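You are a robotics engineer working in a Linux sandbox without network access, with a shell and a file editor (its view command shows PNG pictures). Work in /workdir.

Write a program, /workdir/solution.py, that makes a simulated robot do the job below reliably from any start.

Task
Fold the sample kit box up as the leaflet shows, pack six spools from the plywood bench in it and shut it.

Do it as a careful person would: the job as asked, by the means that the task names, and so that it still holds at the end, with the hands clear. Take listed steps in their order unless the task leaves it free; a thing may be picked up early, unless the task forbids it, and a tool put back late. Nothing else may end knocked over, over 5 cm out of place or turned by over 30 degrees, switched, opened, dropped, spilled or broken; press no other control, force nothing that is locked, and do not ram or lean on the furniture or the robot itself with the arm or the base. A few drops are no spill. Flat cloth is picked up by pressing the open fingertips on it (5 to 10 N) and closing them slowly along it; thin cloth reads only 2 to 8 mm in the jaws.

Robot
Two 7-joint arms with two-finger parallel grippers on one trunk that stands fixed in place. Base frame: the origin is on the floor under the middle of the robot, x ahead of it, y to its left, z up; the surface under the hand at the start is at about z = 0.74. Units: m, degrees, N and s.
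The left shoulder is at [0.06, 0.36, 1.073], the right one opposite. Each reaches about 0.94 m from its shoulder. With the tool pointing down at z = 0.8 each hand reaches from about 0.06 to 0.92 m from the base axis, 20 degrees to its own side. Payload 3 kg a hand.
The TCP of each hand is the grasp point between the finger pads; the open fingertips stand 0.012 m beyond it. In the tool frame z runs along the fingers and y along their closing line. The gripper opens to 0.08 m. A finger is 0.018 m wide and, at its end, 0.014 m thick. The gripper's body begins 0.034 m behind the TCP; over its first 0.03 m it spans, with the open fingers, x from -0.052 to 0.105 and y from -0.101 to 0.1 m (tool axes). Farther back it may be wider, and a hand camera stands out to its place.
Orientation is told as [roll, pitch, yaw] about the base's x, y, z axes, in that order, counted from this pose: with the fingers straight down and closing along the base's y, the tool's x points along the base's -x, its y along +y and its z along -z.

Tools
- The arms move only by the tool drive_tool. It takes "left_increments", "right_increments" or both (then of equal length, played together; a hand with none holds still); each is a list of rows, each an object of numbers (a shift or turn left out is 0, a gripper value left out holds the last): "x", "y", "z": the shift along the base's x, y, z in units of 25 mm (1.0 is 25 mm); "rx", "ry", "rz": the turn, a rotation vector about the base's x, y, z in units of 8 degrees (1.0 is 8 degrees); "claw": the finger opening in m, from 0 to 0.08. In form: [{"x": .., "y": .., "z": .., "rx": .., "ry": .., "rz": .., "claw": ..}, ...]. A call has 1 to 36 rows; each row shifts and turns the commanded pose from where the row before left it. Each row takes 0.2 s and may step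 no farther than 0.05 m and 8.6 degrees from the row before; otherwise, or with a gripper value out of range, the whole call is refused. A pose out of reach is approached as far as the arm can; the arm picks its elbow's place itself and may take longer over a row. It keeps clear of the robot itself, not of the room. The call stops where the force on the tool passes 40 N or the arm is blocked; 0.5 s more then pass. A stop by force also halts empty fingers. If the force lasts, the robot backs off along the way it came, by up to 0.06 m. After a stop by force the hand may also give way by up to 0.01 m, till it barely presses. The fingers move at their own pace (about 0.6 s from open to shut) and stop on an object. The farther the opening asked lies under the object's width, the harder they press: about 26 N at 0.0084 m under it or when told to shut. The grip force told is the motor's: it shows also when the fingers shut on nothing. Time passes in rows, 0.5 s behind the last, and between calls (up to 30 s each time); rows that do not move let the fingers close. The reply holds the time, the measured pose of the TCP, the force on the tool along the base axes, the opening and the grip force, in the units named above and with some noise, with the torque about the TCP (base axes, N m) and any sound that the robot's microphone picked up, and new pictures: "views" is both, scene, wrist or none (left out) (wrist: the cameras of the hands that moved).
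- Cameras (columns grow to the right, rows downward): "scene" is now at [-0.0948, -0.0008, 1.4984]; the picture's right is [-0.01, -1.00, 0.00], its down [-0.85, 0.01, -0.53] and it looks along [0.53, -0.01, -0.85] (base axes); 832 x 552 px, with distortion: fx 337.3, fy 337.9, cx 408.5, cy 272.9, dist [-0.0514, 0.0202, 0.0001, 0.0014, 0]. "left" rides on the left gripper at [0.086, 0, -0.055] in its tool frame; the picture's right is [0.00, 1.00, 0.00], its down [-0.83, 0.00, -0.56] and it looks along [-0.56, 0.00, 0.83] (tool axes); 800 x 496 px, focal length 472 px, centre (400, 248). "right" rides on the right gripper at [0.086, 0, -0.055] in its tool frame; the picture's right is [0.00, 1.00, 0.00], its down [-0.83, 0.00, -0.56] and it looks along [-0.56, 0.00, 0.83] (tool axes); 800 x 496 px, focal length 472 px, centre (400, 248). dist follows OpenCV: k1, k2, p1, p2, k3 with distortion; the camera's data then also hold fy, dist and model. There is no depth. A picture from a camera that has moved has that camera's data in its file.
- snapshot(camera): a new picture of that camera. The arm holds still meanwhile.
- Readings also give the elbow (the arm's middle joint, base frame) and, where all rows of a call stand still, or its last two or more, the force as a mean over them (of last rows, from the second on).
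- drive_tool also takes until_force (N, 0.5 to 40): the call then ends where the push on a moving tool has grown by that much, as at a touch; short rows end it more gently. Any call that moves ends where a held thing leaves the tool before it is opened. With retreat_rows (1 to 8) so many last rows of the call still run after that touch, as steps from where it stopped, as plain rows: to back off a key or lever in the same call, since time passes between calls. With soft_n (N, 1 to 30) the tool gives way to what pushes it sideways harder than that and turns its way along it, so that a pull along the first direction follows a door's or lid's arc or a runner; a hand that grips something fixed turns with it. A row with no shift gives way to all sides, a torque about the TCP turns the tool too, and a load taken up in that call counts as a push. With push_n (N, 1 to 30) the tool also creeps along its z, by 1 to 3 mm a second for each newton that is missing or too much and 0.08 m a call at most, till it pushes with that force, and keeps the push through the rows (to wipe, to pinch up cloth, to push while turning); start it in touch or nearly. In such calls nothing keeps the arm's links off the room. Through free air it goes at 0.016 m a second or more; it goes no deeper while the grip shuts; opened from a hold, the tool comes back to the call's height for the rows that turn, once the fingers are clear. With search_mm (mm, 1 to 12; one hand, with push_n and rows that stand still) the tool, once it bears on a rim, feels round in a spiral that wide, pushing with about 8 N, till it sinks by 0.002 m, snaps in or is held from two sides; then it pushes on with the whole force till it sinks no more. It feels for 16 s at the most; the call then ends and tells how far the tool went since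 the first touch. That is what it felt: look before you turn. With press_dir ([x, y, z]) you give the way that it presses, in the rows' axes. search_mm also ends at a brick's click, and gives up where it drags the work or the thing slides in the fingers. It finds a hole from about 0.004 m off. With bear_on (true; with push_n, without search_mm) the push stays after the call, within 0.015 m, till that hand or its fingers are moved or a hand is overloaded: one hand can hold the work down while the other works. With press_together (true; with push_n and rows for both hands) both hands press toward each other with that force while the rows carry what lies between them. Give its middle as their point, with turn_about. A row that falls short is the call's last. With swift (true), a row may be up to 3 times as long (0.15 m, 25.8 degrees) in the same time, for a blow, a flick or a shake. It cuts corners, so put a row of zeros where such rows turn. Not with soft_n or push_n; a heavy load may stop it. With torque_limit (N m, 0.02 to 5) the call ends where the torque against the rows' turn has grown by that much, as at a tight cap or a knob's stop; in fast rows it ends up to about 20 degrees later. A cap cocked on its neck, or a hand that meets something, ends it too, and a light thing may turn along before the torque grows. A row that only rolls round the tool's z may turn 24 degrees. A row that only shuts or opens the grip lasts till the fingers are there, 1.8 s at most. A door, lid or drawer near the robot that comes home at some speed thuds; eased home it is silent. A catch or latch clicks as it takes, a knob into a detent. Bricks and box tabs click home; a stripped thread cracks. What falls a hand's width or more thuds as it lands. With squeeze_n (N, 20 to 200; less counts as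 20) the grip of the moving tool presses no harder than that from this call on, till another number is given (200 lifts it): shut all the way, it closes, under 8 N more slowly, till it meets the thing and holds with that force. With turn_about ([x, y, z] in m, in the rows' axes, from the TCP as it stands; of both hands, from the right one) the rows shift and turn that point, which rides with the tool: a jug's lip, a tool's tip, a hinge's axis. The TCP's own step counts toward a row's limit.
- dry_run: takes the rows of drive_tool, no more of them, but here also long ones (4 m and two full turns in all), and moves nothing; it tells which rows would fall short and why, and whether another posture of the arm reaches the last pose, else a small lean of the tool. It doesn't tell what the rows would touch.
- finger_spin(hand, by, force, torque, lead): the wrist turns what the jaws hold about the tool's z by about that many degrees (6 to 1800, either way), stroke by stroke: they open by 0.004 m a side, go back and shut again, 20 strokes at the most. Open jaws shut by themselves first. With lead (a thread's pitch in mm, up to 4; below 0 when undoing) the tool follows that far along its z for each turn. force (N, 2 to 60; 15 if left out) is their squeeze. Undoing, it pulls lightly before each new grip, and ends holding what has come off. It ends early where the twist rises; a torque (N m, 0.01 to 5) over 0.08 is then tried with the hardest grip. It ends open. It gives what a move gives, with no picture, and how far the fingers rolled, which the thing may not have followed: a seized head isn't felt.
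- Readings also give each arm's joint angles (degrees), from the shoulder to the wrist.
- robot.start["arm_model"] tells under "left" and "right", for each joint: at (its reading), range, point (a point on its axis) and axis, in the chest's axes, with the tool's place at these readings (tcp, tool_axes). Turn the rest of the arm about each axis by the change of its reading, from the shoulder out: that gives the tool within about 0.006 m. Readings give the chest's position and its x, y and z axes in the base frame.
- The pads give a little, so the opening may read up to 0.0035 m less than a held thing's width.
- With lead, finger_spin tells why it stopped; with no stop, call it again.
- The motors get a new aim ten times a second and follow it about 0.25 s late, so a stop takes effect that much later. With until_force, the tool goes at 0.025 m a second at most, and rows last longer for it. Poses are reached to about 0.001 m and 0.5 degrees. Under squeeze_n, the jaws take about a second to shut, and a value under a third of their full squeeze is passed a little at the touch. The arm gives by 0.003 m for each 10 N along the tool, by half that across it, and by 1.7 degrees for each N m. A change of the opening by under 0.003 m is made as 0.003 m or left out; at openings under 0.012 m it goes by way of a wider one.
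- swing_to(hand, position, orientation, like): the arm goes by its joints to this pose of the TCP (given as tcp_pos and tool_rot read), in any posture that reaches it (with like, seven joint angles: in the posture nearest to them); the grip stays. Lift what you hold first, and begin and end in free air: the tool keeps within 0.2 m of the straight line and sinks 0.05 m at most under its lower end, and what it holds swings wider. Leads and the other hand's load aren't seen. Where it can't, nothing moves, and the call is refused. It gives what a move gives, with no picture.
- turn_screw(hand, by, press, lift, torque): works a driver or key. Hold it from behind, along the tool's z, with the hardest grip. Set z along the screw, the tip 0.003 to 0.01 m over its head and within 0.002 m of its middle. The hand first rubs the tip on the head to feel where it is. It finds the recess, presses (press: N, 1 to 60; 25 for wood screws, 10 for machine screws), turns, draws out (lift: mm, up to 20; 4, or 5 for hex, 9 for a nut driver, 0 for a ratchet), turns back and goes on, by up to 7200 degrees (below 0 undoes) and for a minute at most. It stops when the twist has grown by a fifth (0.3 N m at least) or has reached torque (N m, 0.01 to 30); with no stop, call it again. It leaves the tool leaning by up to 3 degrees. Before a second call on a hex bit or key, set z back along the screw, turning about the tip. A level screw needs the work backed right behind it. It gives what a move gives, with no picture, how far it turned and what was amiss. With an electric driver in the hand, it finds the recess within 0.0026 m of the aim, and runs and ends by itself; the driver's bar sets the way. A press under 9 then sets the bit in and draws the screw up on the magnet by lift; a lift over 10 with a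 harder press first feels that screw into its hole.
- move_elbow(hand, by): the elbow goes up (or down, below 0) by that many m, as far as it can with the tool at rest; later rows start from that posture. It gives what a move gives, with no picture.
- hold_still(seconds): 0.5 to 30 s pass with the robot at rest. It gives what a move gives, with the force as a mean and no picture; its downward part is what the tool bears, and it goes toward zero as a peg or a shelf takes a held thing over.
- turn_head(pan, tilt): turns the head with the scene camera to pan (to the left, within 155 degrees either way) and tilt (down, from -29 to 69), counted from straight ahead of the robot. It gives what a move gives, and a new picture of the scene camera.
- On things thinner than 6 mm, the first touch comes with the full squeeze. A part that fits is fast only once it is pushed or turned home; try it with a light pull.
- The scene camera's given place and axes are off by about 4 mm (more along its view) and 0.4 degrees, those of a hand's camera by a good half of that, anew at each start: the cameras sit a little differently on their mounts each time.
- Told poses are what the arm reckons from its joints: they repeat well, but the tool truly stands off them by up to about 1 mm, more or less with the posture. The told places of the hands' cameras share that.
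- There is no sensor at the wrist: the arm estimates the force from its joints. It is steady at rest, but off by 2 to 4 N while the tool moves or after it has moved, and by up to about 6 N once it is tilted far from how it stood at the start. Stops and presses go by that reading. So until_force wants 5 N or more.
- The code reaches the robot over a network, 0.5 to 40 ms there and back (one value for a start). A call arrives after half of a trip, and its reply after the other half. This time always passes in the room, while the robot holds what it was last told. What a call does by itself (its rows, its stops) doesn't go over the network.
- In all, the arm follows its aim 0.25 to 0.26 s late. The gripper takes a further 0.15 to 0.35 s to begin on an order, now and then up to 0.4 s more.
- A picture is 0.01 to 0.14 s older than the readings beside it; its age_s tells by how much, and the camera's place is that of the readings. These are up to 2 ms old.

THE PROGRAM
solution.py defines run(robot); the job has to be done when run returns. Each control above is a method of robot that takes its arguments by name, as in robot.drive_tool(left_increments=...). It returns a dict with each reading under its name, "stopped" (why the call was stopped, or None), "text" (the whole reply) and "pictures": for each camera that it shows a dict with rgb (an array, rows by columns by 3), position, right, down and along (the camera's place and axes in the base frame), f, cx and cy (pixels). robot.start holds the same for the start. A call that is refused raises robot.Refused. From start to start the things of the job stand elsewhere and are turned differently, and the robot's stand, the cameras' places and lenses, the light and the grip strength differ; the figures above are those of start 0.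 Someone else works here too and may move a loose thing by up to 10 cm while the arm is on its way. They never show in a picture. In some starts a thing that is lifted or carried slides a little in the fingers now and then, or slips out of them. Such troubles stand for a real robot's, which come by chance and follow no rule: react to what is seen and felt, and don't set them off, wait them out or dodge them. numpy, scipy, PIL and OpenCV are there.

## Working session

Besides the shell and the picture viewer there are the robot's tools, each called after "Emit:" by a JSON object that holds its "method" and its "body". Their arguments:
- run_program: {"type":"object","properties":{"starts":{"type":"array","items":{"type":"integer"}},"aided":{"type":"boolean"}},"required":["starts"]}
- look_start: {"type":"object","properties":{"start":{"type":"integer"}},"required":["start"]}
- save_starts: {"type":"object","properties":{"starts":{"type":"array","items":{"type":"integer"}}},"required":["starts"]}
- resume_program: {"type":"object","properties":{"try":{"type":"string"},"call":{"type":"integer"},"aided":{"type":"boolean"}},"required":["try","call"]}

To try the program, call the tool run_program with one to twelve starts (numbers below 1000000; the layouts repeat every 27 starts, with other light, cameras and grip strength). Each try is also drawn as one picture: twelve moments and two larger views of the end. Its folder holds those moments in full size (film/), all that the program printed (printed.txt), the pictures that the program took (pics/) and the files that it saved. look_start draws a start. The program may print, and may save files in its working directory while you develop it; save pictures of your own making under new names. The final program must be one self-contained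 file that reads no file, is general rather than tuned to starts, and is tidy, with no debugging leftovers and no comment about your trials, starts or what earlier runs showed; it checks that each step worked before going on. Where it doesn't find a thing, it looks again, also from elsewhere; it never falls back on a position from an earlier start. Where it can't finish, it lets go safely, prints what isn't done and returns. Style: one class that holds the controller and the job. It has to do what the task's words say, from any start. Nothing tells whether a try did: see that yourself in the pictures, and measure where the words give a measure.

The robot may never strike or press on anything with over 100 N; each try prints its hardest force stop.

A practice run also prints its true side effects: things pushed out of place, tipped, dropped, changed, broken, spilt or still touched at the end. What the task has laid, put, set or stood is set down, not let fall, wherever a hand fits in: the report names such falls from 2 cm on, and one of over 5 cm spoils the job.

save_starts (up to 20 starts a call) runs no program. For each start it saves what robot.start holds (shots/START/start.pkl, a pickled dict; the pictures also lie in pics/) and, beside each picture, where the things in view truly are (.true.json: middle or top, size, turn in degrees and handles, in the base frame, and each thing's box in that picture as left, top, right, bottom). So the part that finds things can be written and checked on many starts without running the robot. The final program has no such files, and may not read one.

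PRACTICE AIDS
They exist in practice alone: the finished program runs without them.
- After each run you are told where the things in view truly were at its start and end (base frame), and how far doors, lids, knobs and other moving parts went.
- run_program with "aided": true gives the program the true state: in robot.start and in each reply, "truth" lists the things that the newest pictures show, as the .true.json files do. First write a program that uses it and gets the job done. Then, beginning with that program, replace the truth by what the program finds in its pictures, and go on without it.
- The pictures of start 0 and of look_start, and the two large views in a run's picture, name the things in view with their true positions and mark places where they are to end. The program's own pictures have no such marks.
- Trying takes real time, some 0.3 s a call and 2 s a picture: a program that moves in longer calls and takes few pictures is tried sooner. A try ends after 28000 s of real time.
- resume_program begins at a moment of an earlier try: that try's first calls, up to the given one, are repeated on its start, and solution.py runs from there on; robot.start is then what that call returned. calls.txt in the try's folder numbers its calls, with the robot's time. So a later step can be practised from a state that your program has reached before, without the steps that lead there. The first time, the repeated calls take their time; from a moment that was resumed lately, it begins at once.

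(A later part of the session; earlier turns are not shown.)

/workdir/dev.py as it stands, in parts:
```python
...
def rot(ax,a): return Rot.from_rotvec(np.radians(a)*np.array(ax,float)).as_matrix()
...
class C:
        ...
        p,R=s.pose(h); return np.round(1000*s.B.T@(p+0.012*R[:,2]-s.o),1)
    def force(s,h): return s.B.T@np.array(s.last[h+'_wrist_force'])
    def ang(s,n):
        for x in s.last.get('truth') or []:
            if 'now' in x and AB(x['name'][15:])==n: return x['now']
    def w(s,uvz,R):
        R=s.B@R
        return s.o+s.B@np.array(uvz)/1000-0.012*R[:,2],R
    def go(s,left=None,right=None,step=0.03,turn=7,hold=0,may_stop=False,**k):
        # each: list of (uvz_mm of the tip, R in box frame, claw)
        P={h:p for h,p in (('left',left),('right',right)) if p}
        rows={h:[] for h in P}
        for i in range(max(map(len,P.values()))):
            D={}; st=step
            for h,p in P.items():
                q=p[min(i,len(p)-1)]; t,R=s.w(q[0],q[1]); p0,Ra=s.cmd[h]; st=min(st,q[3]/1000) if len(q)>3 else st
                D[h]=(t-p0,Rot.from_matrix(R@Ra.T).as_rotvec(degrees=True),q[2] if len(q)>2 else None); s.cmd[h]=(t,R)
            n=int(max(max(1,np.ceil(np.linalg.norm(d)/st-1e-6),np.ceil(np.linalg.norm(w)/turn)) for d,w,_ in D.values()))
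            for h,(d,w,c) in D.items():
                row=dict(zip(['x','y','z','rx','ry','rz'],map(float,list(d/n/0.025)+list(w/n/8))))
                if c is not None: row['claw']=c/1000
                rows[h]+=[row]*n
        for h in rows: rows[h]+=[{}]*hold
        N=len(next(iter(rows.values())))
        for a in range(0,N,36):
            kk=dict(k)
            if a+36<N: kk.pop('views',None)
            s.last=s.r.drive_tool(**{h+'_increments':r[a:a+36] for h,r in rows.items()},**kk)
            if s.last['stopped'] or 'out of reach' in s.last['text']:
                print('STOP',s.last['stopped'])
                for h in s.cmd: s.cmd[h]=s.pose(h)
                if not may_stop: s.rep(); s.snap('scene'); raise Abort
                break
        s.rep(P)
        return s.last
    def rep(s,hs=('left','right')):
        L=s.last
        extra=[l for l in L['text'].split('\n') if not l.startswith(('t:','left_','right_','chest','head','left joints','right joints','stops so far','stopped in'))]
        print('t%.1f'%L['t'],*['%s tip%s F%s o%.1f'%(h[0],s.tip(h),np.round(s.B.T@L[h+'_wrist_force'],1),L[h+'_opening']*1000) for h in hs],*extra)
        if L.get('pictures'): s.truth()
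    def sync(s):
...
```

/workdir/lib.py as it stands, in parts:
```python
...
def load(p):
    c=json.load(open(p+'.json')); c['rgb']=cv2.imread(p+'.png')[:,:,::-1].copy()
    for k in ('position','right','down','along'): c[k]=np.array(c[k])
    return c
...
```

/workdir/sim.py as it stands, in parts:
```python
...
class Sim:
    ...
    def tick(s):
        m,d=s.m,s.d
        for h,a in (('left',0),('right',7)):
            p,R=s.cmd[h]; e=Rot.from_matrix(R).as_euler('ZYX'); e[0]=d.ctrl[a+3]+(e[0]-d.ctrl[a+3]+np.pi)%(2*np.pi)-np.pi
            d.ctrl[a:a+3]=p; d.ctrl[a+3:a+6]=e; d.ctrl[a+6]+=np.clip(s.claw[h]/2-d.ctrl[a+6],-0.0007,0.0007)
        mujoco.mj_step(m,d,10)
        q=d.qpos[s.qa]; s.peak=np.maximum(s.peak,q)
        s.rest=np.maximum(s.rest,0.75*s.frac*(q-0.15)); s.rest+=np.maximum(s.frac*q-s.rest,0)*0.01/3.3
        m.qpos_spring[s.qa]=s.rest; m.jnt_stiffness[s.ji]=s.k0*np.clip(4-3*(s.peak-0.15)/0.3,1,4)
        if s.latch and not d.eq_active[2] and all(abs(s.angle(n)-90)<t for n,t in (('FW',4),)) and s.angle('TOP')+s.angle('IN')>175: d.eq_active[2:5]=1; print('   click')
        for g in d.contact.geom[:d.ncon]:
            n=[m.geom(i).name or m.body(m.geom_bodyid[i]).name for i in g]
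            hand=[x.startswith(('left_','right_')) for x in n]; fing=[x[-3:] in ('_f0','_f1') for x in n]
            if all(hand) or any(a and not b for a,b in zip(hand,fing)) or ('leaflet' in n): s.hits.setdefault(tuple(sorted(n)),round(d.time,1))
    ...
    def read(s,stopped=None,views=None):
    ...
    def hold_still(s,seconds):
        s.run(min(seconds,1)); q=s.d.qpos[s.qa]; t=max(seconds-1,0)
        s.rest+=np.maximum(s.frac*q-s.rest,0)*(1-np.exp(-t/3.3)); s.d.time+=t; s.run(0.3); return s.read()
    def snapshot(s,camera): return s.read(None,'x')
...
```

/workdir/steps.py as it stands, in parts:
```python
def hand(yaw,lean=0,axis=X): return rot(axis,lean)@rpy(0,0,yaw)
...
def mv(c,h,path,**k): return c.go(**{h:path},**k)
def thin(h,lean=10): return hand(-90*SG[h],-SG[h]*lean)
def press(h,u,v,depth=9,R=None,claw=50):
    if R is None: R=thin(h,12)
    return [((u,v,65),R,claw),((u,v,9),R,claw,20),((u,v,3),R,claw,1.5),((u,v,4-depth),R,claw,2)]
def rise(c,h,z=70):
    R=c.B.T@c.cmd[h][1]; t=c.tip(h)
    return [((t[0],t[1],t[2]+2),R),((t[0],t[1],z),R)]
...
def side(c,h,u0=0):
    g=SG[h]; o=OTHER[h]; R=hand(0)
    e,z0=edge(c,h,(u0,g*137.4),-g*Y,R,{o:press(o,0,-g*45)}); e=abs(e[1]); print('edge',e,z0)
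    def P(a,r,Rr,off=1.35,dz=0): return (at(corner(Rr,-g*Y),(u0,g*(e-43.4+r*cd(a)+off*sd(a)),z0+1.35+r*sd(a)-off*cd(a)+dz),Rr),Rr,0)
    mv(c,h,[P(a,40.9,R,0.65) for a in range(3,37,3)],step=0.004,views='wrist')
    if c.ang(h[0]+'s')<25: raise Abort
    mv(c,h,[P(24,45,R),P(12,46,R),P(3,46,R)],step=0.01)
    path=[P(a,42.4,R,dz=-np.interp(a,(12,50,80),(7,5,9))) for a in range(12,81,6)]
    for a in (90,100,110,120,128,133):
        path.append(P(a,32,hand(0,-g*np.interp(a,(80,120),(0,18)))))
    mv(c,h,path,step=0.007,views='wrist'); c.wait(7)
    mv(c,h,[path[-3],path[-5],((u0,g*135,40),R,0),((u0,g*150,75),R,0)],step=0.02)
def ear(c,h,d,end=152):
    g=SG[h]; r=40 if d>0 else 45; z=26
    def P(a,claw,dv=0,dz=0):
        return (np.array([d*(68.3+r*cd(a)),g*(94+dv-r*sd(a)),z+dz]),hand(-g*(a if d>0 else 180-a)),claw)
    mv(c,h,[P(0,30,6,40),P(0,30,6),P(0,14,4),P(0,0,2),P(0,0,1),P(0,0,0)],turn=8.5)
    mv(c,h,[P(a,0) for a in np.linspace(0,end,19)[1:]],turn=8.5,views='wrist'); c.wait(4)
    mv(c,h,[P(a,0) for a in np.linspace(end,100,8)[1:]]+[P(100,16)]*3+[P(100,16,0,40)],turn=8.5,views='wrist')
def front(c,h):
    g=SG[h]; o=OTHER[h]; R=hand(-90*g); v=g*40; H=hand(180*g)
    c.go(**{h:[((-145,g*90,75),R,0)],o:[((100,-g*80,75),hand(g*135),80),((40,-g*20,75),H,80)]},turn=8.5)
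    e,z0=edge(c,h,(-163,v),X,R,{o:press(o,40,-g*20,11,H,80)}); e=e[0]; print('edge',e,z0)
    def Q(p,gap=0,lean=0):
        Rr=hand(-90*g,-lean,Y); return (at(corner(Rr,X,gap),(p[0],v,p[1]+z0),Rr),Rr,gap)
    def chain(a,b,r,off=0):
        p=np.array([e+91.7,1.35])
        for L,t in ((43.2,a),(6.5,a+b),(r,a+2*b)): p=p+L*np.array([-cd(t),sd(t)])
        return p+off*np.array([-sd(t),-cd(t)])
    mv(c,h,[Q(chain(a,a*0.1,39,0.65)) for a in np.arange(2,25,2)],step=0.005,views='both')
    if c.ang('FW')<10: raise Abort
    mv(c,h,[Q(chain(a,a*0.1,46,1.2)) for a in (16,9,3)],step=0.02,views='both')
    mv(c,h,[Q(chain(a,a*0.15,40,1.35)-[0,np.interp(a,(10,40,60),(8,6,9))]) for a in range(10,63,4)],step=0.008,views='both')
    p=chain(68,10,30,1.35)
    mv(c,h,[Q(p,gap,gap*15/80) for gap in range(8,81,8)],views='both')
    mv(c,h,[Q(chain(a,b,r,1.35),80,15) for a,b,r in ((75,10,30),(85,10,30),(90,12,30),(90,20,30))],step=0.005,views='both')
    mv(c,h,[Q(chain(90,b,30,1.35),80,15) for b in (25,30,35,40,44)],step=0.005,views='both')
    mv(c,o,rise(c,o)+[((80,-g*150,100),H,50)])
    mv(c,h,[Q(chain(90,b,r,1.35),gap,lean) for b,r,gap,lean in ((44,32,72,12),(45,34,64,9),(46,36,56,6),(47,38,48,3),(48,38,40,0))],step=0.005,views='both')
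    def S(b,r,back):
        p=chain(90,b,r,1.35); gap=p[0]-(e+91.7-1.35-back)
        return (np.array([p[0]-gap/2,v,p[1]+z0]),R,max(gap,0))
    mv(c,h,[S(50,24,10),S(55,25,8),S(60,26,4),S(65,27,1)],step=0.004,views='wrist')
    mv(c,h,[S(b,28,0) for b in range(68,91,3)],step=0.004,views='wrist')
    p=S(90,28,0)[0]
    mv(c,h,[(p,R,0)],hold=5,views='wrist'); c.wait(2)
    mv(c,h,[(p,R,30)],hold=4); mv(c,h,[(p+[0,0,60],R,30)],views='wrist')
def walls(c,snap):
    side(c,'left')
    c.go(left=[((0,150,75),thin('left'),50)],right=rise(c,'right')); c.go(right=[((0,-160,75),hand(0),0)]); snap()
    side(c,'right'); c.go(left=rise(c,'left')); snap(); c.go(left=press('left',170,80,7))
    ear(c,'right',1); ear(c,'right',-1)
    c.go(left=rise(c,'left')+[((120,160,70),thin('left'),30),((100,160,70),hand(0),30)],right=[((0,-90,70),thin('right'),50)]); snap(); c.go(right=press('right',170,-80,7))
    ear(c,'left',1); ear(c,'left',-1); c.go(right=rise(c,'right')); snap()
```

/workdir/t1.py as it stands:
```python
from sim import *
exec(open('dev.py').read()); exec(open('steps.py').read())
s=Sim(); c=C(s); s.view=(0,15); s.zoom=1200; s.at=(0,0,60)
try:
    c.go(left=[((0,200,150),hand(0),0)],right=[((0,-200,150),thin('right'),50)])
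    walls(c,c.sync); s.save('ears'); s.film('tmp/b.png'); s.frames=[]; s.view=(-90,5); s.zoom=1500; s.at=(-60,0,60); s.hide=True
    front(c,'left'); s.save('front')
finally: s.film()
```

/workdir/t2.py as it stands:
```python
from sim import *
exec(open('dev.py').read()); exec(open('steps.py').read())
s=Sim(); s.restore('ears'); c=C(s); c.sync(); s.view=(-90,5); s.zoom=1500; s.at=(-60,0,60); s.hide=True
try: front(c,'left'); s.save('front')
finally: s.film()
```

View /workdir/runs/012_start0/film.png

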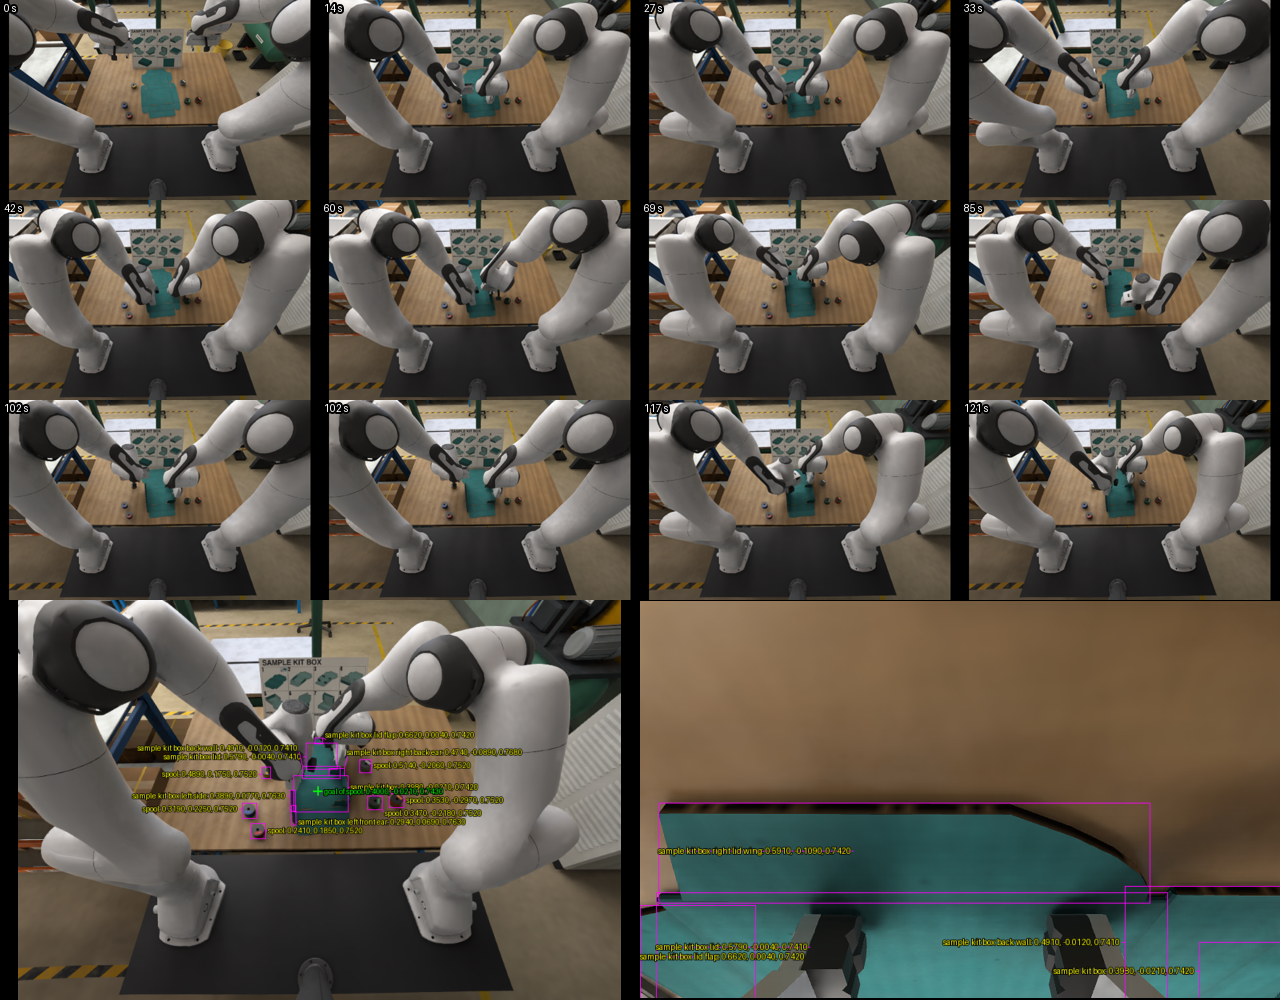

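```bash
cd /workdir && python - <<'EOF'
import pickle,numpy as np
np.set_printoptions(suppress=True,precision=3)
s=pickle.load(open('shots/0/start.pkl','rb'))
print([k for k in s])
for h in ('left','right'):
    m=s['arm_model'][h]
    print(h,type(m), m.keys() if isinstance(m,dict) else '')
    for k,v in m.items():
        if isinstance(v,list) and isinstance(v[0],dict):
            for j in v: print('  ',j)
        else: print(k,v)
EOF
```

```text
['stopped', 'text', 't', 'left_tcp_pos', 'left_tool_rot', 'left_wrist_force', 'left_torque', 'left_opening', 'left_grasp_force', 'left_joint angles', 'left_elbow', 'right_tcp_pos', 'right_tool_rot', 'right_wrist_force', 'right_torque', 'right_opening', 'right_grasp_force', 'right_joint angles', 'right_elbow', 'chest position', 'chest axes', 'head pan, tilt', 'pictures', 'arm_model']
left <class 'dict'> dict_keys(['at', 'range', 'point', 'axis', 'slides', 'tcp', 'tool_axes'])
at [10.44, -2.14, 4.54, 134.04, 0.25, 48.09, 14.81]
range [[-164.0, 164.0], [-99.0, 99.0], [-164.0, 164.0], [6.0, 174.0], [-164.0, 164.0], [-33.0, 179.0], [-209.0, 119.0]]
point [[0.06, 0.36, 0.0], [0.06, 0.36, 0.0], [0.0484, 0.3621, 0.3158], [0.128, 0.3408, 0.3189], [0.4575, 0.2533, 0.1238], [0.4575, 0.2533, 0.1238], [0.5426, 0.2308, 0.0168]]
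axis [[0.0, 0.0, -1.0], [0.1812, 0.9835, 0.0], [0.0368, -0.0068, -0.9993], [0.2584, 0.966, 0.003], [-0.7195, 0.1904, 0.6679], [0.2556, 0.9668, -0.0003], [0.0, 0.0003, 1.0]]
slides [False, False, False, False, False, False, False]
tcp [0.5426, 0.2308, -0.0832]
tool_axes [[-1.0, 0.0, 0.0], [0.0, 1.0, -0.0003], [0.0, -0.0003, -1.0]]
right <class 'dict'> dict_keys(['at', 'range', 'point', 'axis', 'slides', 'tcp', 'tool_axes'])
at [4.48, 1.03, 3.94, 126.96, -0.13, 52.0, 8.47]
range [[-164.0, 164.0], [-99.0, 99.0], [-164.0, 164.0], [6.0, 174.0], [-164.0, 164.0], [-33.0, 179.0], [-209.0, 119.0]]
point [[0.06, -0.36, 0.0], [0.06, -0.36, 0.0], [0.0657, -0.3596, 0.3159], [0.1473, -0.3475, 0.3145], [0.4968, -0.2955, 0.1431], [0.4968, -0.2955, 0.1431], [0.5839, -0.2825, 0.0361]]
axis [[0.0, 0.0, 1.0], [-0.0781, 0.9969, 0.0], [0.0179, 0.0014, 0.9998], [-0.1465, 0.9892, 0.0012], [0.7795, 0.1162, -0.6155], [-0.1478, 0.989, -0.0005], [0.0002, -0.0005, -1.0]]
slides [False, False, False, False, False, False, False]
tcp [0.5839, -0.2826, -0.0639]
tool_axes [[-1.0, -0.0005, -0.0002], [-0.0005, 1.0, -0.0005], [0.0002, -0.0005, -1.0]]
```

```bash
cd /workdir && python - <<'EOF'
s=open('dev.py').read()
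s=s.replace("""    def force(s,h):""","""    def wrist(s,h):
        import pickle
        if not hasattr(s,'am'): s.am=s.r.start.get('arm_model') or pickle.load(open('/workdir/shots/0/start.pkl','rb'))['arm_model']
        m=s.am[h]; q=np.array(s.last[h+'_joint angles'])-m['at']; p=np.array(m['point'][4])
        for i in (3,2,1,0): p=rot(m['axis'][i],q[i])@(p-m['point'][i])+m['point'][i]
        return np.round(1000*s.B.T@(p+s.last['chest position']-s.o)), np.round(1000*s.B.T@(s.last[h+'_elbow']-s.o)), np.round(s.last[h+'_joint angles'])
    def arms(s):
        for h in ('left','right'): print('     ',h,'wrist %s elbow %s q %s'%s.wrist(h))
    def force(s,h):""")
s=s.replace("if not may_stop: s.rep();","if not may_stop: s.rep(); s.arms();")
open('dev.py','w').write(s)
EOF
cat > e.py <<'EOF'
def run(robot):
    c=C(robot); print('arm_model' in robot.start)
    def snap(): c.snap('scene'); c.sync()
    try:
        snap(); c.arms(); c.cmd['right']=c.w((170,-80,-3),thin('right',12))
        c.go(left=[((40,110,66),hand(-110),30)]); c.arms()
        ear(c,'left',-1); c.arms(); c.go(right=rise(c,'right')); snap(); c.arms()
        front(c,'left'); c.go(left=[((-40,150,150),hand(-90),0)],views='both')
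    except Abort: print('abort')
EOF
sed -i "s/    mv(c,o,rise(c,o)+\[((80/    c.arms(); mv(c,o,rise(c,o)+[((80/" steps.py
cat dev.py steps.py e.py > solution.py
```

```text
(no output)
```

Emit:
{"method": "resume_program", "body": {"try": "012_start0", "call": 41, "aided": true}}

```text
start 0: the program ran to its end; ended at 142 s after 11 calls; force stops 0; side effects: none; picture: runs/013_start0/film.png
truly, at the start (base frame, m): sample kit box middle [0.395, -0.022, 0.741], turned -84.0 degrees; spool middle [0.489, 0.175, 0.752], turned -54.0 degrees; sample kit box inside top [0.397, -0.022, 0.743], turned -84.0 degrees; spool middle [0.514, -0.206, 0.752], turned 40.0 degrees; spool middle [0.347, -0.218, 0.752], turned -11.0 degrees; spool middle [0.319, 0.225, 0.752], turned -96.0 degrees; spool middle [0.241, 0.185, 0.752], turned -72.0 degrees; spool middle [0.353, -0.297, 0.752], turned 38.0 degrees; sample kit box left lid wing middle [0.568, 0.102, 0.741], turned to 0.0 degrees (shut 90.0, open 0.0); sample kit box left back ear middle [0.476, 0.102, 0.741], turned to 0.0 degrees (shut 90.0, open 0.0); sample kit box right lid wing middle [0.589, -0.109, 0.741], turned to 0.0 degrees (shut 90.0, open 0.0); sample kit box right back ear middle [0.499, -0.128, 0.741], turned to 0.0 degrees (shut 90.0, open 0.0); sample kit box left side middle [0.383, 0.093, 0.741], turned to 0.0 degrees (shut 90.0, open 0.0); sample kit box lid middle [0.576, -0.004, 0.741], turned to 0.0 degrees (shut 90.0, open 0.0); sample kit box back wall middle [0.488, -0.013, 0.741], turned to -0.0 degrees (shut 90.0, open 0.0); sample kit box right side middle [0.407, -0.137, 0.741], turned to 0.0 degrees (shut 90.0, open 0.0)
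truly, at the end (base frame, m): sample kit box middle [0.399, -0.021, 0.742], turned -85.0 degrees; sample kit box inside top [0.401, -0.02, 0.743], turned -85.0 degrees; spool middle [0.514, -0.206, 0.752], turned 40.0 degrees; spool middle [0.347, -0.218, 0.752], turned -11.0 degrees; spool middle [0.241, 0.185, 0.752], turned -72.0 degrees; spool middle [0.353, -0.297, 0.752], turned 38.0 degrees; sample kit box right back ear middle [0.475, -0.089, 0.768], turned to 87.2 degrees (shut 90.0, open 0.0); sample kit box inner wall middle [0.257, -0.034, 0.742], turned to -0.0 degrees (shut 90.0, open 0.0); sample kit box left front ear middle [0.323, 0.045, 0.769], turned to 87.7 degrees (shut 90.0, open 0.0); sample kit box back wall middle [0.492, -0.012, 0.742], turned to -0.1 degrees (shut 90.0, open 0.0); sample kit box wall top middle [0.281, -0.031, 0.742], turned to -0.0 degrees (shut 90.0, open 0.0); sample kit box right side middle [0.408, -0.119, 0.763], turned to 77.1 degrees (shut 90.0, open 0.0); sample kit box front wall middle [0.306, -0.029, 0.742], turned to 0.1 degrees (shut 90.0, open 0.0); sample kit box left back ear middle [0.461, 0.06, 0.768], turned to 87.1 degrees (shut 90.0, open 0.0); sample kit box right front ear middle [0.336, -0.099, 0.768], turned to 87.1 degrees (shut 90.0, open 0.0); sample kit box left side middle [0.39, 0.078, 0.763], turned to 76.8 degrees (shut 90.0, open 0.0)
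truly, parts that move: sample kit box left lid wing turns from 90 (shut) to 0 (open) degrees: 0 at the start, 0 to 0.4 on the way, 0.4 at the end; sample kit box left back ear turns from 90 (shut) to 0 (open) degrees: 0 at the start, -0.3 to 151 on the way, 87.1 at the end; sample kit box right lid wing turns from 90 (shut) to 0 (open) degrees: 0 at the start, 0 to 0.4 on the way, 0.4 at the end; sample kit box right back ear turns from 90 (shut) to 0 (open) degrees: 0 at the start, 0 to 151.2 on the way, 87.2 at the end; sample kit box left side turns from 90 (shut) to 0 (open) degrees: 0 at the start, 0 to 133 on the way, 76.8 at the end; sample kit box lid turns from 90 (shut) to 0 (open) degrees: 0 at the start, 0 to 0.3 on the way, 0.1 at the end; sample kit box back wall turns from 90 (shut) to 0 (open) degrees: -0 at the start, -0.4 to 0.1 on the way, -0.1 at the end; sample kit box right side turns from 90 (shut) to 0 (open) degrees: 0 at the start, 0 to 131.6 on the way, 77.1 at the end
True
    BOX [0.398, -0.021, 0.742] -85.0 t0, lbe=87.2, ls=77.3, rbe=87.2
      left wrist [ 17. 130. 285.] elbow [-127.  324.  595.] q [ 10.  23.  27. 134. -24.  27. -38.]
      right wrist [  83. -128.  218.] elbow [-122. -232.  536.] q [ 20.  37.   8. 120.  20.  20. -88.]
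t121.2 l tip[ 40.4 110.2  66.3] F[0.6 0.1 1.1] o30.4
      left wrist [ -6. 185. 285.] elbow [-146.  349.  613.] q [  2.  18.  30. 145. -23.  22. -52.]
      right wrist [  84. -128.  218.] elbow [-122. -232.  536.] q [ 20.  37.   8. 120.  20.  20. -88.]
t124.7 l tip[-112.7   94.5   25.8] F[2.  2.6 1.9] o2.6
t128.9 l tip[-28.6  73.4  25.8] F[-1.3  2.6  0.2] o2.6
    BOX [0.399, -0.02, 0.742] -85.0 t0, lbe=87.1, lfe=151.7, ls=90.0, rbe=87.2
t136.6 l tip[-60.   50.6  65.3] F[1.3 0.8 1.1] o16.3
    BOX [0.399, -0.021, 0.742] -85.0 t0, lfe=87.8, ls=76.8, rbe=87.2
      left wrist [-93. 133. 284.] elbow [-189.  309.  622.] q [ 23.  14.  24. 149. -18.  19. -11.]
      right wrist [  84. -126.  218.] elbow [-122. -229.  536.] q [ 21.  37.   7. 119.  21.  21. -89.]
t137.9 r tip[172.  -77.4  70.7] F[ 1.  -0.4 -0.6] o50.6
    BOX [0.399, -0.021, 0.742] -85.0 t0, lfe=87.7, ls=76.8, rbe=87.2, rfe=87.1
      left wrist [-93. 133. 284.] elbow [-190.  309.  622.] q [ 23.  14.  24. 149. -18.  19. -11.]
      right wrist [  83. -130.  283.] elbow [-157. -238.  574.] q [ 21.  28.   6. 122.  19.  27. -86.]
t140.8 l tip[-144.2   90.9   75. ] F[0.5 1.2 0. ] o0.0 r tip[ 40.2 -18.8  76.2] F[ 0.3 -0.6  0. ] o80.0
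STOP None
t141.8 l tip[-144.5   50.8   67. ] F[0.8 1.5 1.2] o0.0 r tip[ 39.6 -18.9  65.7] F[-0.7 -0.5  1.9] o80.0 left hand out of reach, approached as far as the arm can: row 2 (row 2: the arm would meet the other arm; short by 0.011 m and 0.0 degrees)
      left wrist [-162.  138.  285.] elbow [-223.  311.  633.] q [ 26.   9.  31. 157. -18.  16. -11.]
      right wrist [-23. -78. 285.] elbow [-201. -226.  602.] q [  25.   20.   14.  137.  -11.   25. -137.]
    BOX [0.399, -0.021, 0.742] -85.0 t0, lbe=87.1, lfe=87.7, ls=76.8, rbe=87.2, rfe=87.1, rs=77.1
abort
```

```bash
cd /workdir && cat > e.py <<'EOF'
import re
def run(robot):
    c=C(robot,o=(0.398,-0.021),yaw=5.3)
    def row(a,b):
        return dict(zip(['x','y','z','rx','ry','rz'],map(float,list((b[0]-a[0])/0.025)+list(Rot.from_matrix(b[1]@a[1].T).as_rotvec(degrees=True)/8))))
    def test(yl,u,z,first=False):
        L=[c.cmd['left'],c.w((62,170,z),hand(-100)),c.w((u,170,z),hand(yl))]+[c.w((u,160-6*i,z),hand(yl)) for i in range(34)]
        t=robot.dry_run(left_increments=[row(a,b) for a,b in zip(L,L[1:])])['text']
        if first: print(t[:700])
        m=re.search(r'rows? (\d+)',t)
        return None if not m else 160-6*(int(m.group(1))-3)
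    test(-112,36,66,True)
    for z in (66,26):
      for yl in (0,-60,-90,-112,-150):
        print(z,yl,[test(yl,u,z) for u in (-110,-60,-20,10,36,60,100,170)])
EOF
cat dev.py steps.py e.py > solution.py
```

```text
(no output)
```

Emit:
{"method": "resume_program", "body": {"try": "012_start0", "call": 41}}

```text
start 0: the program ran to its end; ended at 121 s after 81 calls; force stops 0; side effects: kit box lid is still touched; picture: runs/014_start0/film.png
truly, at the start (base frame, m): sample kit box middle [0.395, -0.022, 0.741], turned -84.0 degrees; spool middle [0.489, 0.175, 0.752], turned -54.0 degrees; sample kit box inside top [0.397, -0.022, 0.743], turned -84.0 degrees; spool middle [0.514, -0.206, 0.752], turned 40.0 degrees; spool middle [0.347, -0.218, 0.752], turned -11.0 degrees; spool middle [0.319, 0.225, 0.752], turned -96.0 degrees; spool middle [0.241, 0.185, 0.752], turned -72.0 degrees; spool middle [0.353, -0.297, 0.752], turned 38.0 degrees; sample kit box left lid wing middle [0.568, 0.102, 0.741], turned to 0.0 degrees (shut 90.0, open 0.0); sample kit box left back ear middle [0.476, 0.102, 0.741], turned to 0.0 degrees (shut 90.0, open 0.0); sample kit box right lid wing middle [0.589, -0.109, 0.741], turned to 0.0 degrees (shut 90.0, open 0.0); sample kit box right back ear middle [0.499, -0.128, 0.741], turned to 0.0 degrees (shut 90.0, open 0.0); sample kit box left side middle [0.383, 0.093, 0.741], turned to 0.0 degrees (shut 90.0, open 0.0); sample kit box lid middle [0.576, -0.004, 0.741], turned to 0.0 degrees (shut 90.0, open 0.0); sample kit box back wall middle [0.488, -0.013, 0.741], turned to -0.0 degrees (shut 90.0, open 0.0); sample kit box right side middle [0.407, -0.137, 0.741], turned to 0.0 degrees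 (shut 90.0, open 0.0)
truly, at the end (base frame, m): sample kit box middle [0.398, -0.021, 0.742], turned -85.0 degrees; spool middle [0.489, 0.175, 0.752], turned -54.0 degrees; sample kit box inside top [0.4, -0.021, 0.743], turned -85.0 degrees; spool middle [0.514, -0.206, 0.752], turned 40.0 degrees; spool middle [0.347, -0.218, 0.752], turned -11.0 degrees; spool middle [0.319, 0.225, 0.752], turned -96.0 degrees; spool middle [0.241, 0.185, 0.752], turned -72.0 degrees; spool middle [0.353, -0.297, 0.752], turned 38.0 degrees; sample kit box right lid wing middle [0.591, -0.109, 0.742], turned to 0.3 degrees (shut 90.0, open 0.0); sample kit box left back ear middle [0.46, 0.06, 0.768], turned to 87.2 degrees (shut 90.0, open 0.0); sample kit box lid middle [0.579, -0.004, 0.741], turned to 0.1 degrees (shut 90.0, open 0.0); sample kit box left side middle [0.389, 0.077, 0.763], turned to 77.3 degrees (shut 90.0, open 0.0); sample kit box back wall middle [0.491, -0.012, 0.741], turned to -0.1 degrees (shut 90.0, open 0.0); sample kit box right back ear middle [0.474, -0.089, 0.768], turned to 87.2 degrees (shut 90.0, open 0.0); sample kit box lid flap middle [0.662, 0.004, 0.742], turned to 0.1 degrees (shut 90.0, open 0.0); sample kit box left lid wing middle [0.571, 0.101, 0.742], turned to 0.4 degrees (shut 90.0, open 0.0)
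truly, parts that move: sample kit box left lid wing turns from 90 (shut) to 0 (open) degrees: 0 at the start, 0 to 0.4 on the way, 0.4 at the end; sample kit box left back ear turns from 90 (shut) to 0 (open) degrees: 0 at the start, 0 to 87.2 on the way, 87.2 at the end; sample kit box right lid wing turns from 90 (shut) to 0 (open) degrees: 0 at the start, 0 to 0.3 on the way, 0.3 at the end; sample kit box right back ear turns from 90 (shut) to 0 (open) degrees: 0 at the start, 0 to 87.2 on the way, 87.2 at the end; sample kit box left side turns from 90 (shut) to 0 (open) degrees: 0 at the start, 0 to 77.3 on the way, 77.3 at the end; sample kit box lid turns from 90 (shut) to 0 (open) degrees: 0 at the start, 0 to 0.1 on the way, 0.1 at the end; sample kit box back wall turns from 90 (shut) to 0 (open) degrees: -0 at the start, -0.1 to -0 on the way, -0.1 at the end; sample kit box right side turns from 90 (shut) to 0 (open) degrees: 0 at the start, 0 to 0 on the way, 0 at the end
left hand would fall short: row 21, 22, 23, 24, 25, 26, 27, 28, 29, 30, 31, 32, 33, 34, 35, 36 (row 21: the arm would meet the other arm; short by 0.008 m and 0.0 degrees; no clear posture reaches the last pose from here)
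66 0 [None, None, -20, 22, 70, 88, 88, 34]
66 -60 [None, None, -8, 22, 34, 40, 40, 40]
66 -90 [None, None, 22, 34, 40, 40, 40, 4]
66 -112 [None, None, 46, 58, 52, 46, 40, -2]
66 -150 [None, None, 46, 64, 76, 88, 70, 10]
26 0 [None, None, -32, 16, 34, 40, 40, -2]
26 -60 [None, None, -38, 16, 34, 40, 40, -2]
26 -90 [None, None, -32, 16, 34, 40, 40, -8]
26 -112 [None, None, -32, 22, 34, 40, 40, -8]
26 -150 [None, None, -26, 22, 34, 40, 40, 10]
```

```bash
cd /workdir
tail -12 runs/013_start0/calls.txt
cat > e.py <<'EOF'
def run(robot):
    c=C(robot,o=(0.399,-0.021),yaw=5.2)
    def snap(): c.snap('scene'); c.sync()
    try:
        snap()
        c.go(left=[((-20,150,75),hand(-100),30)],right=[((60,-150,75),hand(90),0)]); c.go(right=[((-145,-120,75),hand(90),0)]); snap()
        front(c,'right'); c.go(right=[((-40,-150,150),hand(90),0)],views='both')
    except Abort: print('abort')
EOF
python - <<'EOF'
s=open('steps.py').read()
s=s.replace("H=hand(180*g)","H=hand(180)").replace("((100,-g*80,75),hand(g*135),80)","((60,-g*80,75),hand(g*135),80)")
open('steps.py','w').write(s)
EOF
cat dev.py steps.py e.py > solution.py
```

```text
41 119.8 s drive_tool
42 119.8 s snapshot
43 121.2 s drive_tool
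44 124.7 s drive_tool
45 128.9 s drive_tool
46 133.5 s hold_still
47 136.6 s drive_tool
48 137.9 s drive_tool
49 137.9 s snapshot
50 140.8 s drive_tool
51 141.8 s drive_tool
52 141.8 s snapshot
```

Emit:
{"method": "resume_program", "body": {"try": "013_start0", "call": 48, "aided": true}}

```text
start 0: the program ran to its end; ended at 185 s after 24 calls; force stops 0; side effects: none; picture: runs/015_start0/film.png
truly, at the start (base frame, m): sample kit box middle [0.395, -0.022, 0.741], turned -84.0 degrees; spool middle [0.489, 0.175, 0.752], turned -54.0 degrees; sample kit box inside top [0.397, -0.022, 0.743], turned -84.0 degrees; spool middle [0.514, -0.206, 0.752], turned 40.0 degrees; spool middle [0.347, -0.218, 0.752], turned -11.0 degrees; spool middle [0.319, 0.225, 0.752], turned -96.0 degrees; spool middle [0.241, 0.185, 0.752], turned -72.0 degrees; spool middle [0.353, -0.297, 0.752], turned 38.0 degrees; sample kit box left lid wing middle [0.568, 0.102, 0.741], turned to 0.0 degrees (shut 90.0, open 0.0); sample kit box left back ear middle [0.476, 0.102, 0.741], turned to 0.0 degrees (shut 90.0, open 0.0); sample kit box right lid wing middle [0.589, -0.109, 0.741], turned to 0.0 degrees (shut 90.0, open 0.0); sample kit box right back ear middle [0.499, -0.128, 0.741], turned to 0.0 degrees (shut 90.0, open 0.0); sample kit box left side middle [0.383, 0.093, 0.741], turned to 0.0 degrees (shut 90.0, open 0.0); sample kit box lid middle [0.576, -0.004, 0.741], turned to 0.0 degrees (shut 90.0, open 0.0); sample kit box back wall middle [0.488, -0.013, 0.741], turned to -0.0 degrees (shut 90.0, open 0.0); sample kit box right side middle [0.407, -0.137, 0.741], turned to 0.0 degrees (shut 90.0, open 0.0)
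truly, at the end (base frame, m): sample kit box middle [0.401, -0.022, 0.742], turned -85.0 degrees; spool middle [0.489, 0.175, 0.752], turned -54.0 degrees; sample kit box inside top [0.403, -0.022, 0.743], turned -85.0 degrees; spool middle [0.514, -0.206, 0.752], turned 40.0 degrees; spool middle [0.347, -0.218, 0.752], turned -11.0 degrees; spool middle [0.319, 0.225, 0.752], turned -96.0 degrees; spool middle [0.241, 0.185, 0.752], turned -72.0 degrees; spool middle [0.353, -0.297, 0.752], turned 38.0 degrees; sample kit box left back ear middle [0.463, 0.059, 0.768], turned to 87.1 degrees (shut 90.0, open 0.0); sample kit box left side middle [0.392, 0.077, 0.763], turned to 76.8 degrees (shut 90.0, open 0.0); sample kit box right side middle [0.41, -0.121, 0.763], turned to 77.1 degrees (shut 90.0, open 0.0); sample kit box right front ear middle [0.338, -0.1, 0.769], turned to 87.3 degrees (shut 90.0, open 0.0); sample kit box left lid wing middle [0.575, 0.099, 0.742], turned to 0.3 degrees (shut 90.0, open 0.0); sample kit box left front ear middle [0.325, 0.044, 0.769], turned to 87.7 degrees (shut 90.0, open 0.0); sample kit box back wall middle [0.494, -0.014, 0.742], turned to -0.2 degrees (shut 90.0, open 0.0); sample kit box right back ear middle [0.477, -0.091, 0.768], turned to 87.2 degrees (shut 90.0, open 0.0)
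truly, parts that move: sample kit box left lid wing turns from 90 (shut) to 0 (open) degrees: 0 at the start, 0 to 0.4 on the way, 0.3 at the end; sample kit box left back ear turns from 90 (shut) to 0 (open) degrees: 0 at the start, 0 to 87.2 on the way, 87.1 at the end; sample kit box right lid wing turns from 90 (shut) to 0 (open) degrees: 0 at the start, 0 to 0.4 on the way, 0.4 at the end; sample kit box right back ear turns from 90 (shut) to 0 (open) degrees: 0 at the start, 0 to 87.2 on the way, 87.2 at the end; sample kit box left side turns from 90 (shut) to 0 (open) degrees: 0 at the start, 0 to 90 on the way, 76.8 at the end; sample kit box lid turns from 90 (shut) to 0 (open) degrees: 0 at the start, 0 to 0.2 on the way, -0 at the end; sample kit box back wall turns from 90 (shut) to 0 (open) degrees: -0 at the start, -0.2 to 0.2 on the way, -0.2 at the end; sample kit box right side turns from 90 (shut) to 0 (open) degrees: 0 at the start, 0 to 77.1 on the way, 77.1 at the end
4 75.1] F[1.4 2.2 0.6] o80.0 r tip[-144.4  -90.2   75.1] F[-0.8 -0.3 -2. ] o0.0
t148.7 l tip[40.8 19.8  3. ] F[-4.4  8.8 27.1] o79.7 r tip[-144.3  -40.6    3.2] F[-1.5 -0.8  9.9] o0.0
t150.6 r tip[-180.5  -40.3    1.5] F[ 0.4 -0.2  0.7] o0.0
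t151.7 r tip[-177.8  -40.6    0.7] F[-5.3 -1.1  2.6] o0.0
t152.4 r tip[-177.6  -40.6    0.7] F[-6.2 -2.4  2.4] o0.0
edge -163.15671617510787 0.19999999999999996
t155.3 r tip[-166.9  -41.2   39.5] F[-7.3 -2.1 -0.4] o0.0
    BOX [0.401, -0.022, 0.741] -85.0 t0, FW=14.5, IN=9.6, TOP=10.8, lbe=87.1, lfe=87.7, ls=76.8, rfe=87.0
t156.5 r tip[-180.4  -39.4    5.5] F[-1.2  0.   0.2] o0.0
    BOX [0.401, -0.022, 0.741] -85.0 t0, lbe=87.1, lfe=87.7, ls=76.8, rbe=87.2, rs=77.1
t160.0 r tip[-114.6  -40.4   75.8] F[-2.2  0.4 -0.3] o0.0
    BOX [0.401, -0.022, 0.741] -85.0 t0, lbe=87.1, lfe=87.7, ls=76.8, rfe=87.0, rs=77.1
t162.6 r tip[-142.6  -39.9   63.9] F[-0.1  0.7  0.4] o80.0
    BOX [0.401, -0.022, 0.741] -85.0 t0, lbe=87.1, lfe=87.7, ls=76.8, rbe=87.2, rfe=87.0, rs=77.1
t164.9 r tip[-101.8  -41.2   60.1] F[-0.2  0.2  0.5] o80.0
    BOX [0.401, -0.022, 0.741] -85.0 t0, lbe=87.1, lfe=87.7, ls=76.8, rfe=87.0, rs=77.1
t167.2 r tip[-87.8 -40.2  37.4] F[ 0.3 -0.7  0.7] o80.0
    BOX [0.401, -0.022, 0.741] -85.0 t0, lbe=87.1, lfe=87.7, ls=76.8, rfe=87.0, rs=77.1
      left wrist [ 23. 105. 222.] elbow [-78. 304. 545.] q [  11.   36.   27.  128.  -41.   25. -102.]
      right wrist [-101. -116.  261.] elbow [-210. -250.  613.] q [ 12.  17.  28. 152. -89.  16.  30.]
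t169.6 l tip[ 80.9 150.1  99.8] F[ 0.8 -0.3  0.3] o49.9
t171.9 r tip[-61.7 -40.6  46.2] F[ 0.1 -0.2 -1.3] o40.0
    BOX [0.401, -0.022, 0.741] -85.0 t0, lbe=87.1, lfe=87.7, ls=76.8, rfe=87.0, rs=77.1
t173.8 r tip[-58.3 -40.9  30.8] F[ 0.1 -0.6 -0.3] o29.8
    BOX [0.401, -0.022, 0.741] -85.0 t0, lbe=87.1, lfe=87.7, ls=76.8, rfe=87.0, rs=77.1
t176.5 r tip[-67.1 -39.9  17.3] F[-0.1 -0.8 -1.7] o12.8
    BOX [0.401, -0.022, 0.741] -85.0 t0, lbe=87.1, lfe=87.7, ls=76.8, rfe=87.3, rs=77.1
t178.2 r tip[-67.1 -39.9  17.3] F[-0.4 -0.4 -1.1] o2.6
    BOX [0.401, -0.022, 0.742] -85.0 t0, lbe=87.1, lfe=87.7, ls=76.8, rfe=89.2, rs=77.1
t182.8 r tip[-67.1 -39.9  17.3] F[-0.2 -0.4 -1.5] o29.4
t183.7 r tip[-66.3 -41.1  76.9] F[ 0.1 -0.6 -1.1] o29.4
    BOX [0.401, -0.022, 0.742] -85.0 t0, lbe=87.1, lfe=87.7, ls=76.8, rfe=87.3, rs=77.1
t185.4 r tip[ -39.1 -150.1  150.5] F[-0.1  1.2 -1.5] o0.0
    BOX [0.401, -0.022, 0.742] -85.0 t0, lbe=87.1, lfe=87.7, ls=76.8, rbe=87.2, rfe=87.3, rs=77.1
```

```bash
cd /workdir
python - <<'EOF'
s=open('sim.py').read()
a=s.index("        s.rest=np.maximum(s.rest,0.75"); b=s.index("        if s.latch")
s=s[:a]+"""        over=np.maximum(s.peak-0.253,0); s.rest=np.maximum(s.rest,0.56*over); s.rest+=np.maximum(0.67*(q-0.253)-s.rest,0)*0.01/3.3
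        m.qpos_spring[s.qa]=s.rest; m.jnt_stiffness[s.ji]=s.k0/s.K*1.4/(0.253+0.44*over)
"""+s[b:]
s=s.replace("np.maximum(s.frac*q-s.rest,0)*(1-np.exp","np.maximum(0.67*(q-0.253)-s.rest,0)*(1-np.exp")
open('sim.py','w').write(s)
s=open('steps.py').read()
a=s.index("    mv(c,h,[Q(chain(a,a*0.1,39"); b=s.index("    p=chain(68,10,30,1.35)")
s=s[:a]+"""    mv(c,h,[Q(chain(a,min(a*0.6,14),39.5,0.65)) for a in list(np.arange(1,15,1.5))+list(range(16,45,3))],step=0.006,views='both')
    if c.ang('FW')<20: raise Abort
    mv(c,h,[Q(chain(a,b,r,1.35)) for a,b,r in ((50,14,38),(55,13,36),(60,12,33),(64,11,30))],step=0.006,views='both')
"""+s[b:]
s=s.replace("for a in range(3,37,3)],step=0.004","for a in range(3,40,3)],step=0.004")
a=s.index('def walls(')
s=s[:a]+'''def back(h): return hand(-90*SG[h],-12,Y)
def walls(c,snap):
    side(c,'right')
    c.go(right=[((0,-150,75),thin('right'),50)],left=rise(c,'left')); c.go(left=[((0,160,75),hand(0),0)]); snap()
    side(c,'left'); c.go(right=rise(c,'right')+[((-115,-65,70),back('right'),0)]); snap(); c.go(right=press('right',-115,-65,8,back('right'),0))
    ear(c,'left',1); c.go(left=[((30,120,66),hand(-110),30)]); ear(c,'left',-1)
    c.go(right=rise(c,'right')+[((-60,-160,70),thin('right'),30),((60,-160,70),hand(0),30)],left=[((0,90,70),thin('left'),50)]); snap(); c.go(left=press('left',170,80,7))
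    ear(c,'right',1); ear(c,'right',-1); c.go(left=rise(c,'left'),right=[((-100,-100,75),hand(90),0)]); snap()
'''
open('steps.py','w').write(s)
EOF
sed -i "s/front(c,'left')/front(c,'right')/; s/left=\[((0,200,150),hand(0),0)\],right=\[((0,-200,150),thin('right'),50)\]/left=[((0,200,150),thin('left'),50)],right=[((0,-200,150),hand(0),0)]/" t1.py t2.py
sed -i "s/    def arms(s):/    def arms(s):\n        if 'left_elbow' not in s.last: return/" dev.py
time python t1.py | cut -c1-190 | grep -v '^t' | tail -32
```

```text
edge 137.530050958922 -0.1000000000000002
    BOX [0.395, -0.0215, 0.7413] -84.2 t0.0, rs=36.9
    BOX [0.3949, -0.0217, 0.7413] -84.22 t0.0, rs=128.6
edge 137.65654514995137 -0.1000000000000002
    BOX [0.395, -0.0226, 0.7413] -84.21 t0.0, ls=36.9, rs=76.2
    BOX [0.3949, -0.0223, 0.7412] -84.2 t0.0, ls=128.7, rs=76.4
    BOX [0.3947, -0.022, 0.7415] -84.14 t0.2, IN=1.1, TOP=-1.2, lbe=149.9, ls=88.2, rs=76.1
    BOX [0.3949, -0.022, 0.7415] -84.16 t0.1, IN=1.4, TOP=-0.9, lbe=88.2, ls=74.4, rs=76.1
    BOX [0.3947, -0.0214, 0.7414] -83.86 t0.0, IN=1.2, TOP=-1.0, lbe=88.3, lfe=151.7, ls=89.9, rs=75.9
    BOX [0.3949, -0.0222, 0.7415] -84.26 t0.1, IN=1.3, TOP=-0.9, lbe=88.4, lfe=89.3, ls=74.4, rs=75.7
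    BOX [0.3946, -0.022, 0.7414] -84.34 t0.1, lbe=88.5, lfe=89.2, ls=74.8, rbe=149.8, rs=88.5
    BOX [0.3948, -0.0221, 0.7415] -84.26 t0.1, lbe=88.5, lfe=89.2, ls=74.9, rbe=88.2, rs=74.5
    BOX [0.395, -0.0221, 0.7415] -84.25 t0.1, lbe=88.4, lfe=89.3, ls=74.9, rbe=88.2, rfe=151.9, rs=89.8
    BOX [0.3949, -0.0221, 0.7415] -84.26 t0.1, lbe=88.4, lfe=89.3, ls=74.8, rbe=88.2, rfe=89.5, rs=74.4
hits {('left_body', 'right_conn'): 84.6}
edge -162.88167074929444 -0.1000000000000002
    BOX [0.3957, -0.022, 0.7412] -84.18 t0.0, FW=44.9, IN=10.6, TOP=11.7, lbe=88.5, lfe=89.2, ls=74.8, rbe=88.2, rfe=89.5, rs=74.6
    BOX [0.3957, -0.022, 0.7412] -84.17 t0.0, FW=43.6, IN=13.3, TOP=42.3, lbe=88.5, lfe=89.2, ls=74.8, rbe=88.3, rfe=89.5, rs=74.7
    BOX [0.3955, -0.022, 0.7412] -84.19 t0.0, FW=46.2, IN=11.7, TOP=44.6, lbe=88.5, lfe=89.2, ls=74.8, rbe=88.3, rfe=89.5, rs=74.7
    BOX [0.3954, -0.0221, 0.7412] -84.19 t0.0, FW=71.2, IN=12.8, TOP=52.8, lbe=88.5, lfe=89.2, ls=74.8, rbe=88.2, rfe=89.5, rs=74.7
    BOX [0.3952, -0.0221, 0.7412] -84.19 t0.0, FW=73.2, IN=12.6, TOP=82.0, lbe=88.5, lfe=98.5, ls=82.0, rbe=88.3, rfe=98.8, rs=81.9
    BOX [0.3952, -0.0221, 0.7413] -84.19 t0.0, FW=81.9, IN=11.4, TOP=84.8, lbe=88.5, lfe=109.3, ls=86.4, rbe=88.2, rfe=109.5, rs=86.3
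    BOX [0.3948, -0.0221, 0.7412] -84.2 t0.2, FW=83.0, IN=11.0, TOP=90.5, lbe=88.4, lfe=112.1, ls=90.4, rbe=88.2, rfe=113.0, rs=90.6
    BOX [0.3941, -0.0221, 0.7411] -84.21 t0.2, FW=80.0, IN=8.4, TOP=97.3, lbe=88.2, lfe=89.1, ls=91.2, rbe=88.0, rfe=112.1, rs=92.4
    BOX [0.3939, -0.022, 0.7411] -84.21 t0.2, FW=79.0, IN=9.5, TOP=97.3, lbe=88.0, lfe=94.4, ls=91.4, rbe=87.7, rfe=112.7, rs=92.5
    BOX [0.4026, -0.0213, 0.7484] -84.13 t4.9, BW=3.6, FW=73.7, IN=3.4, LID=1.4, TOP=69.1, lbe=87.8, lfe=89.6, ls=76.6, rbe=87.8, rfe=89.5, rs=76.5
hits {('left_body', 'right_conn'): 84.6, ('FLAP', 'leaflet'): 172.8}
real	0m31.653s
user	0m31.500s
sys	0m0.147s
```

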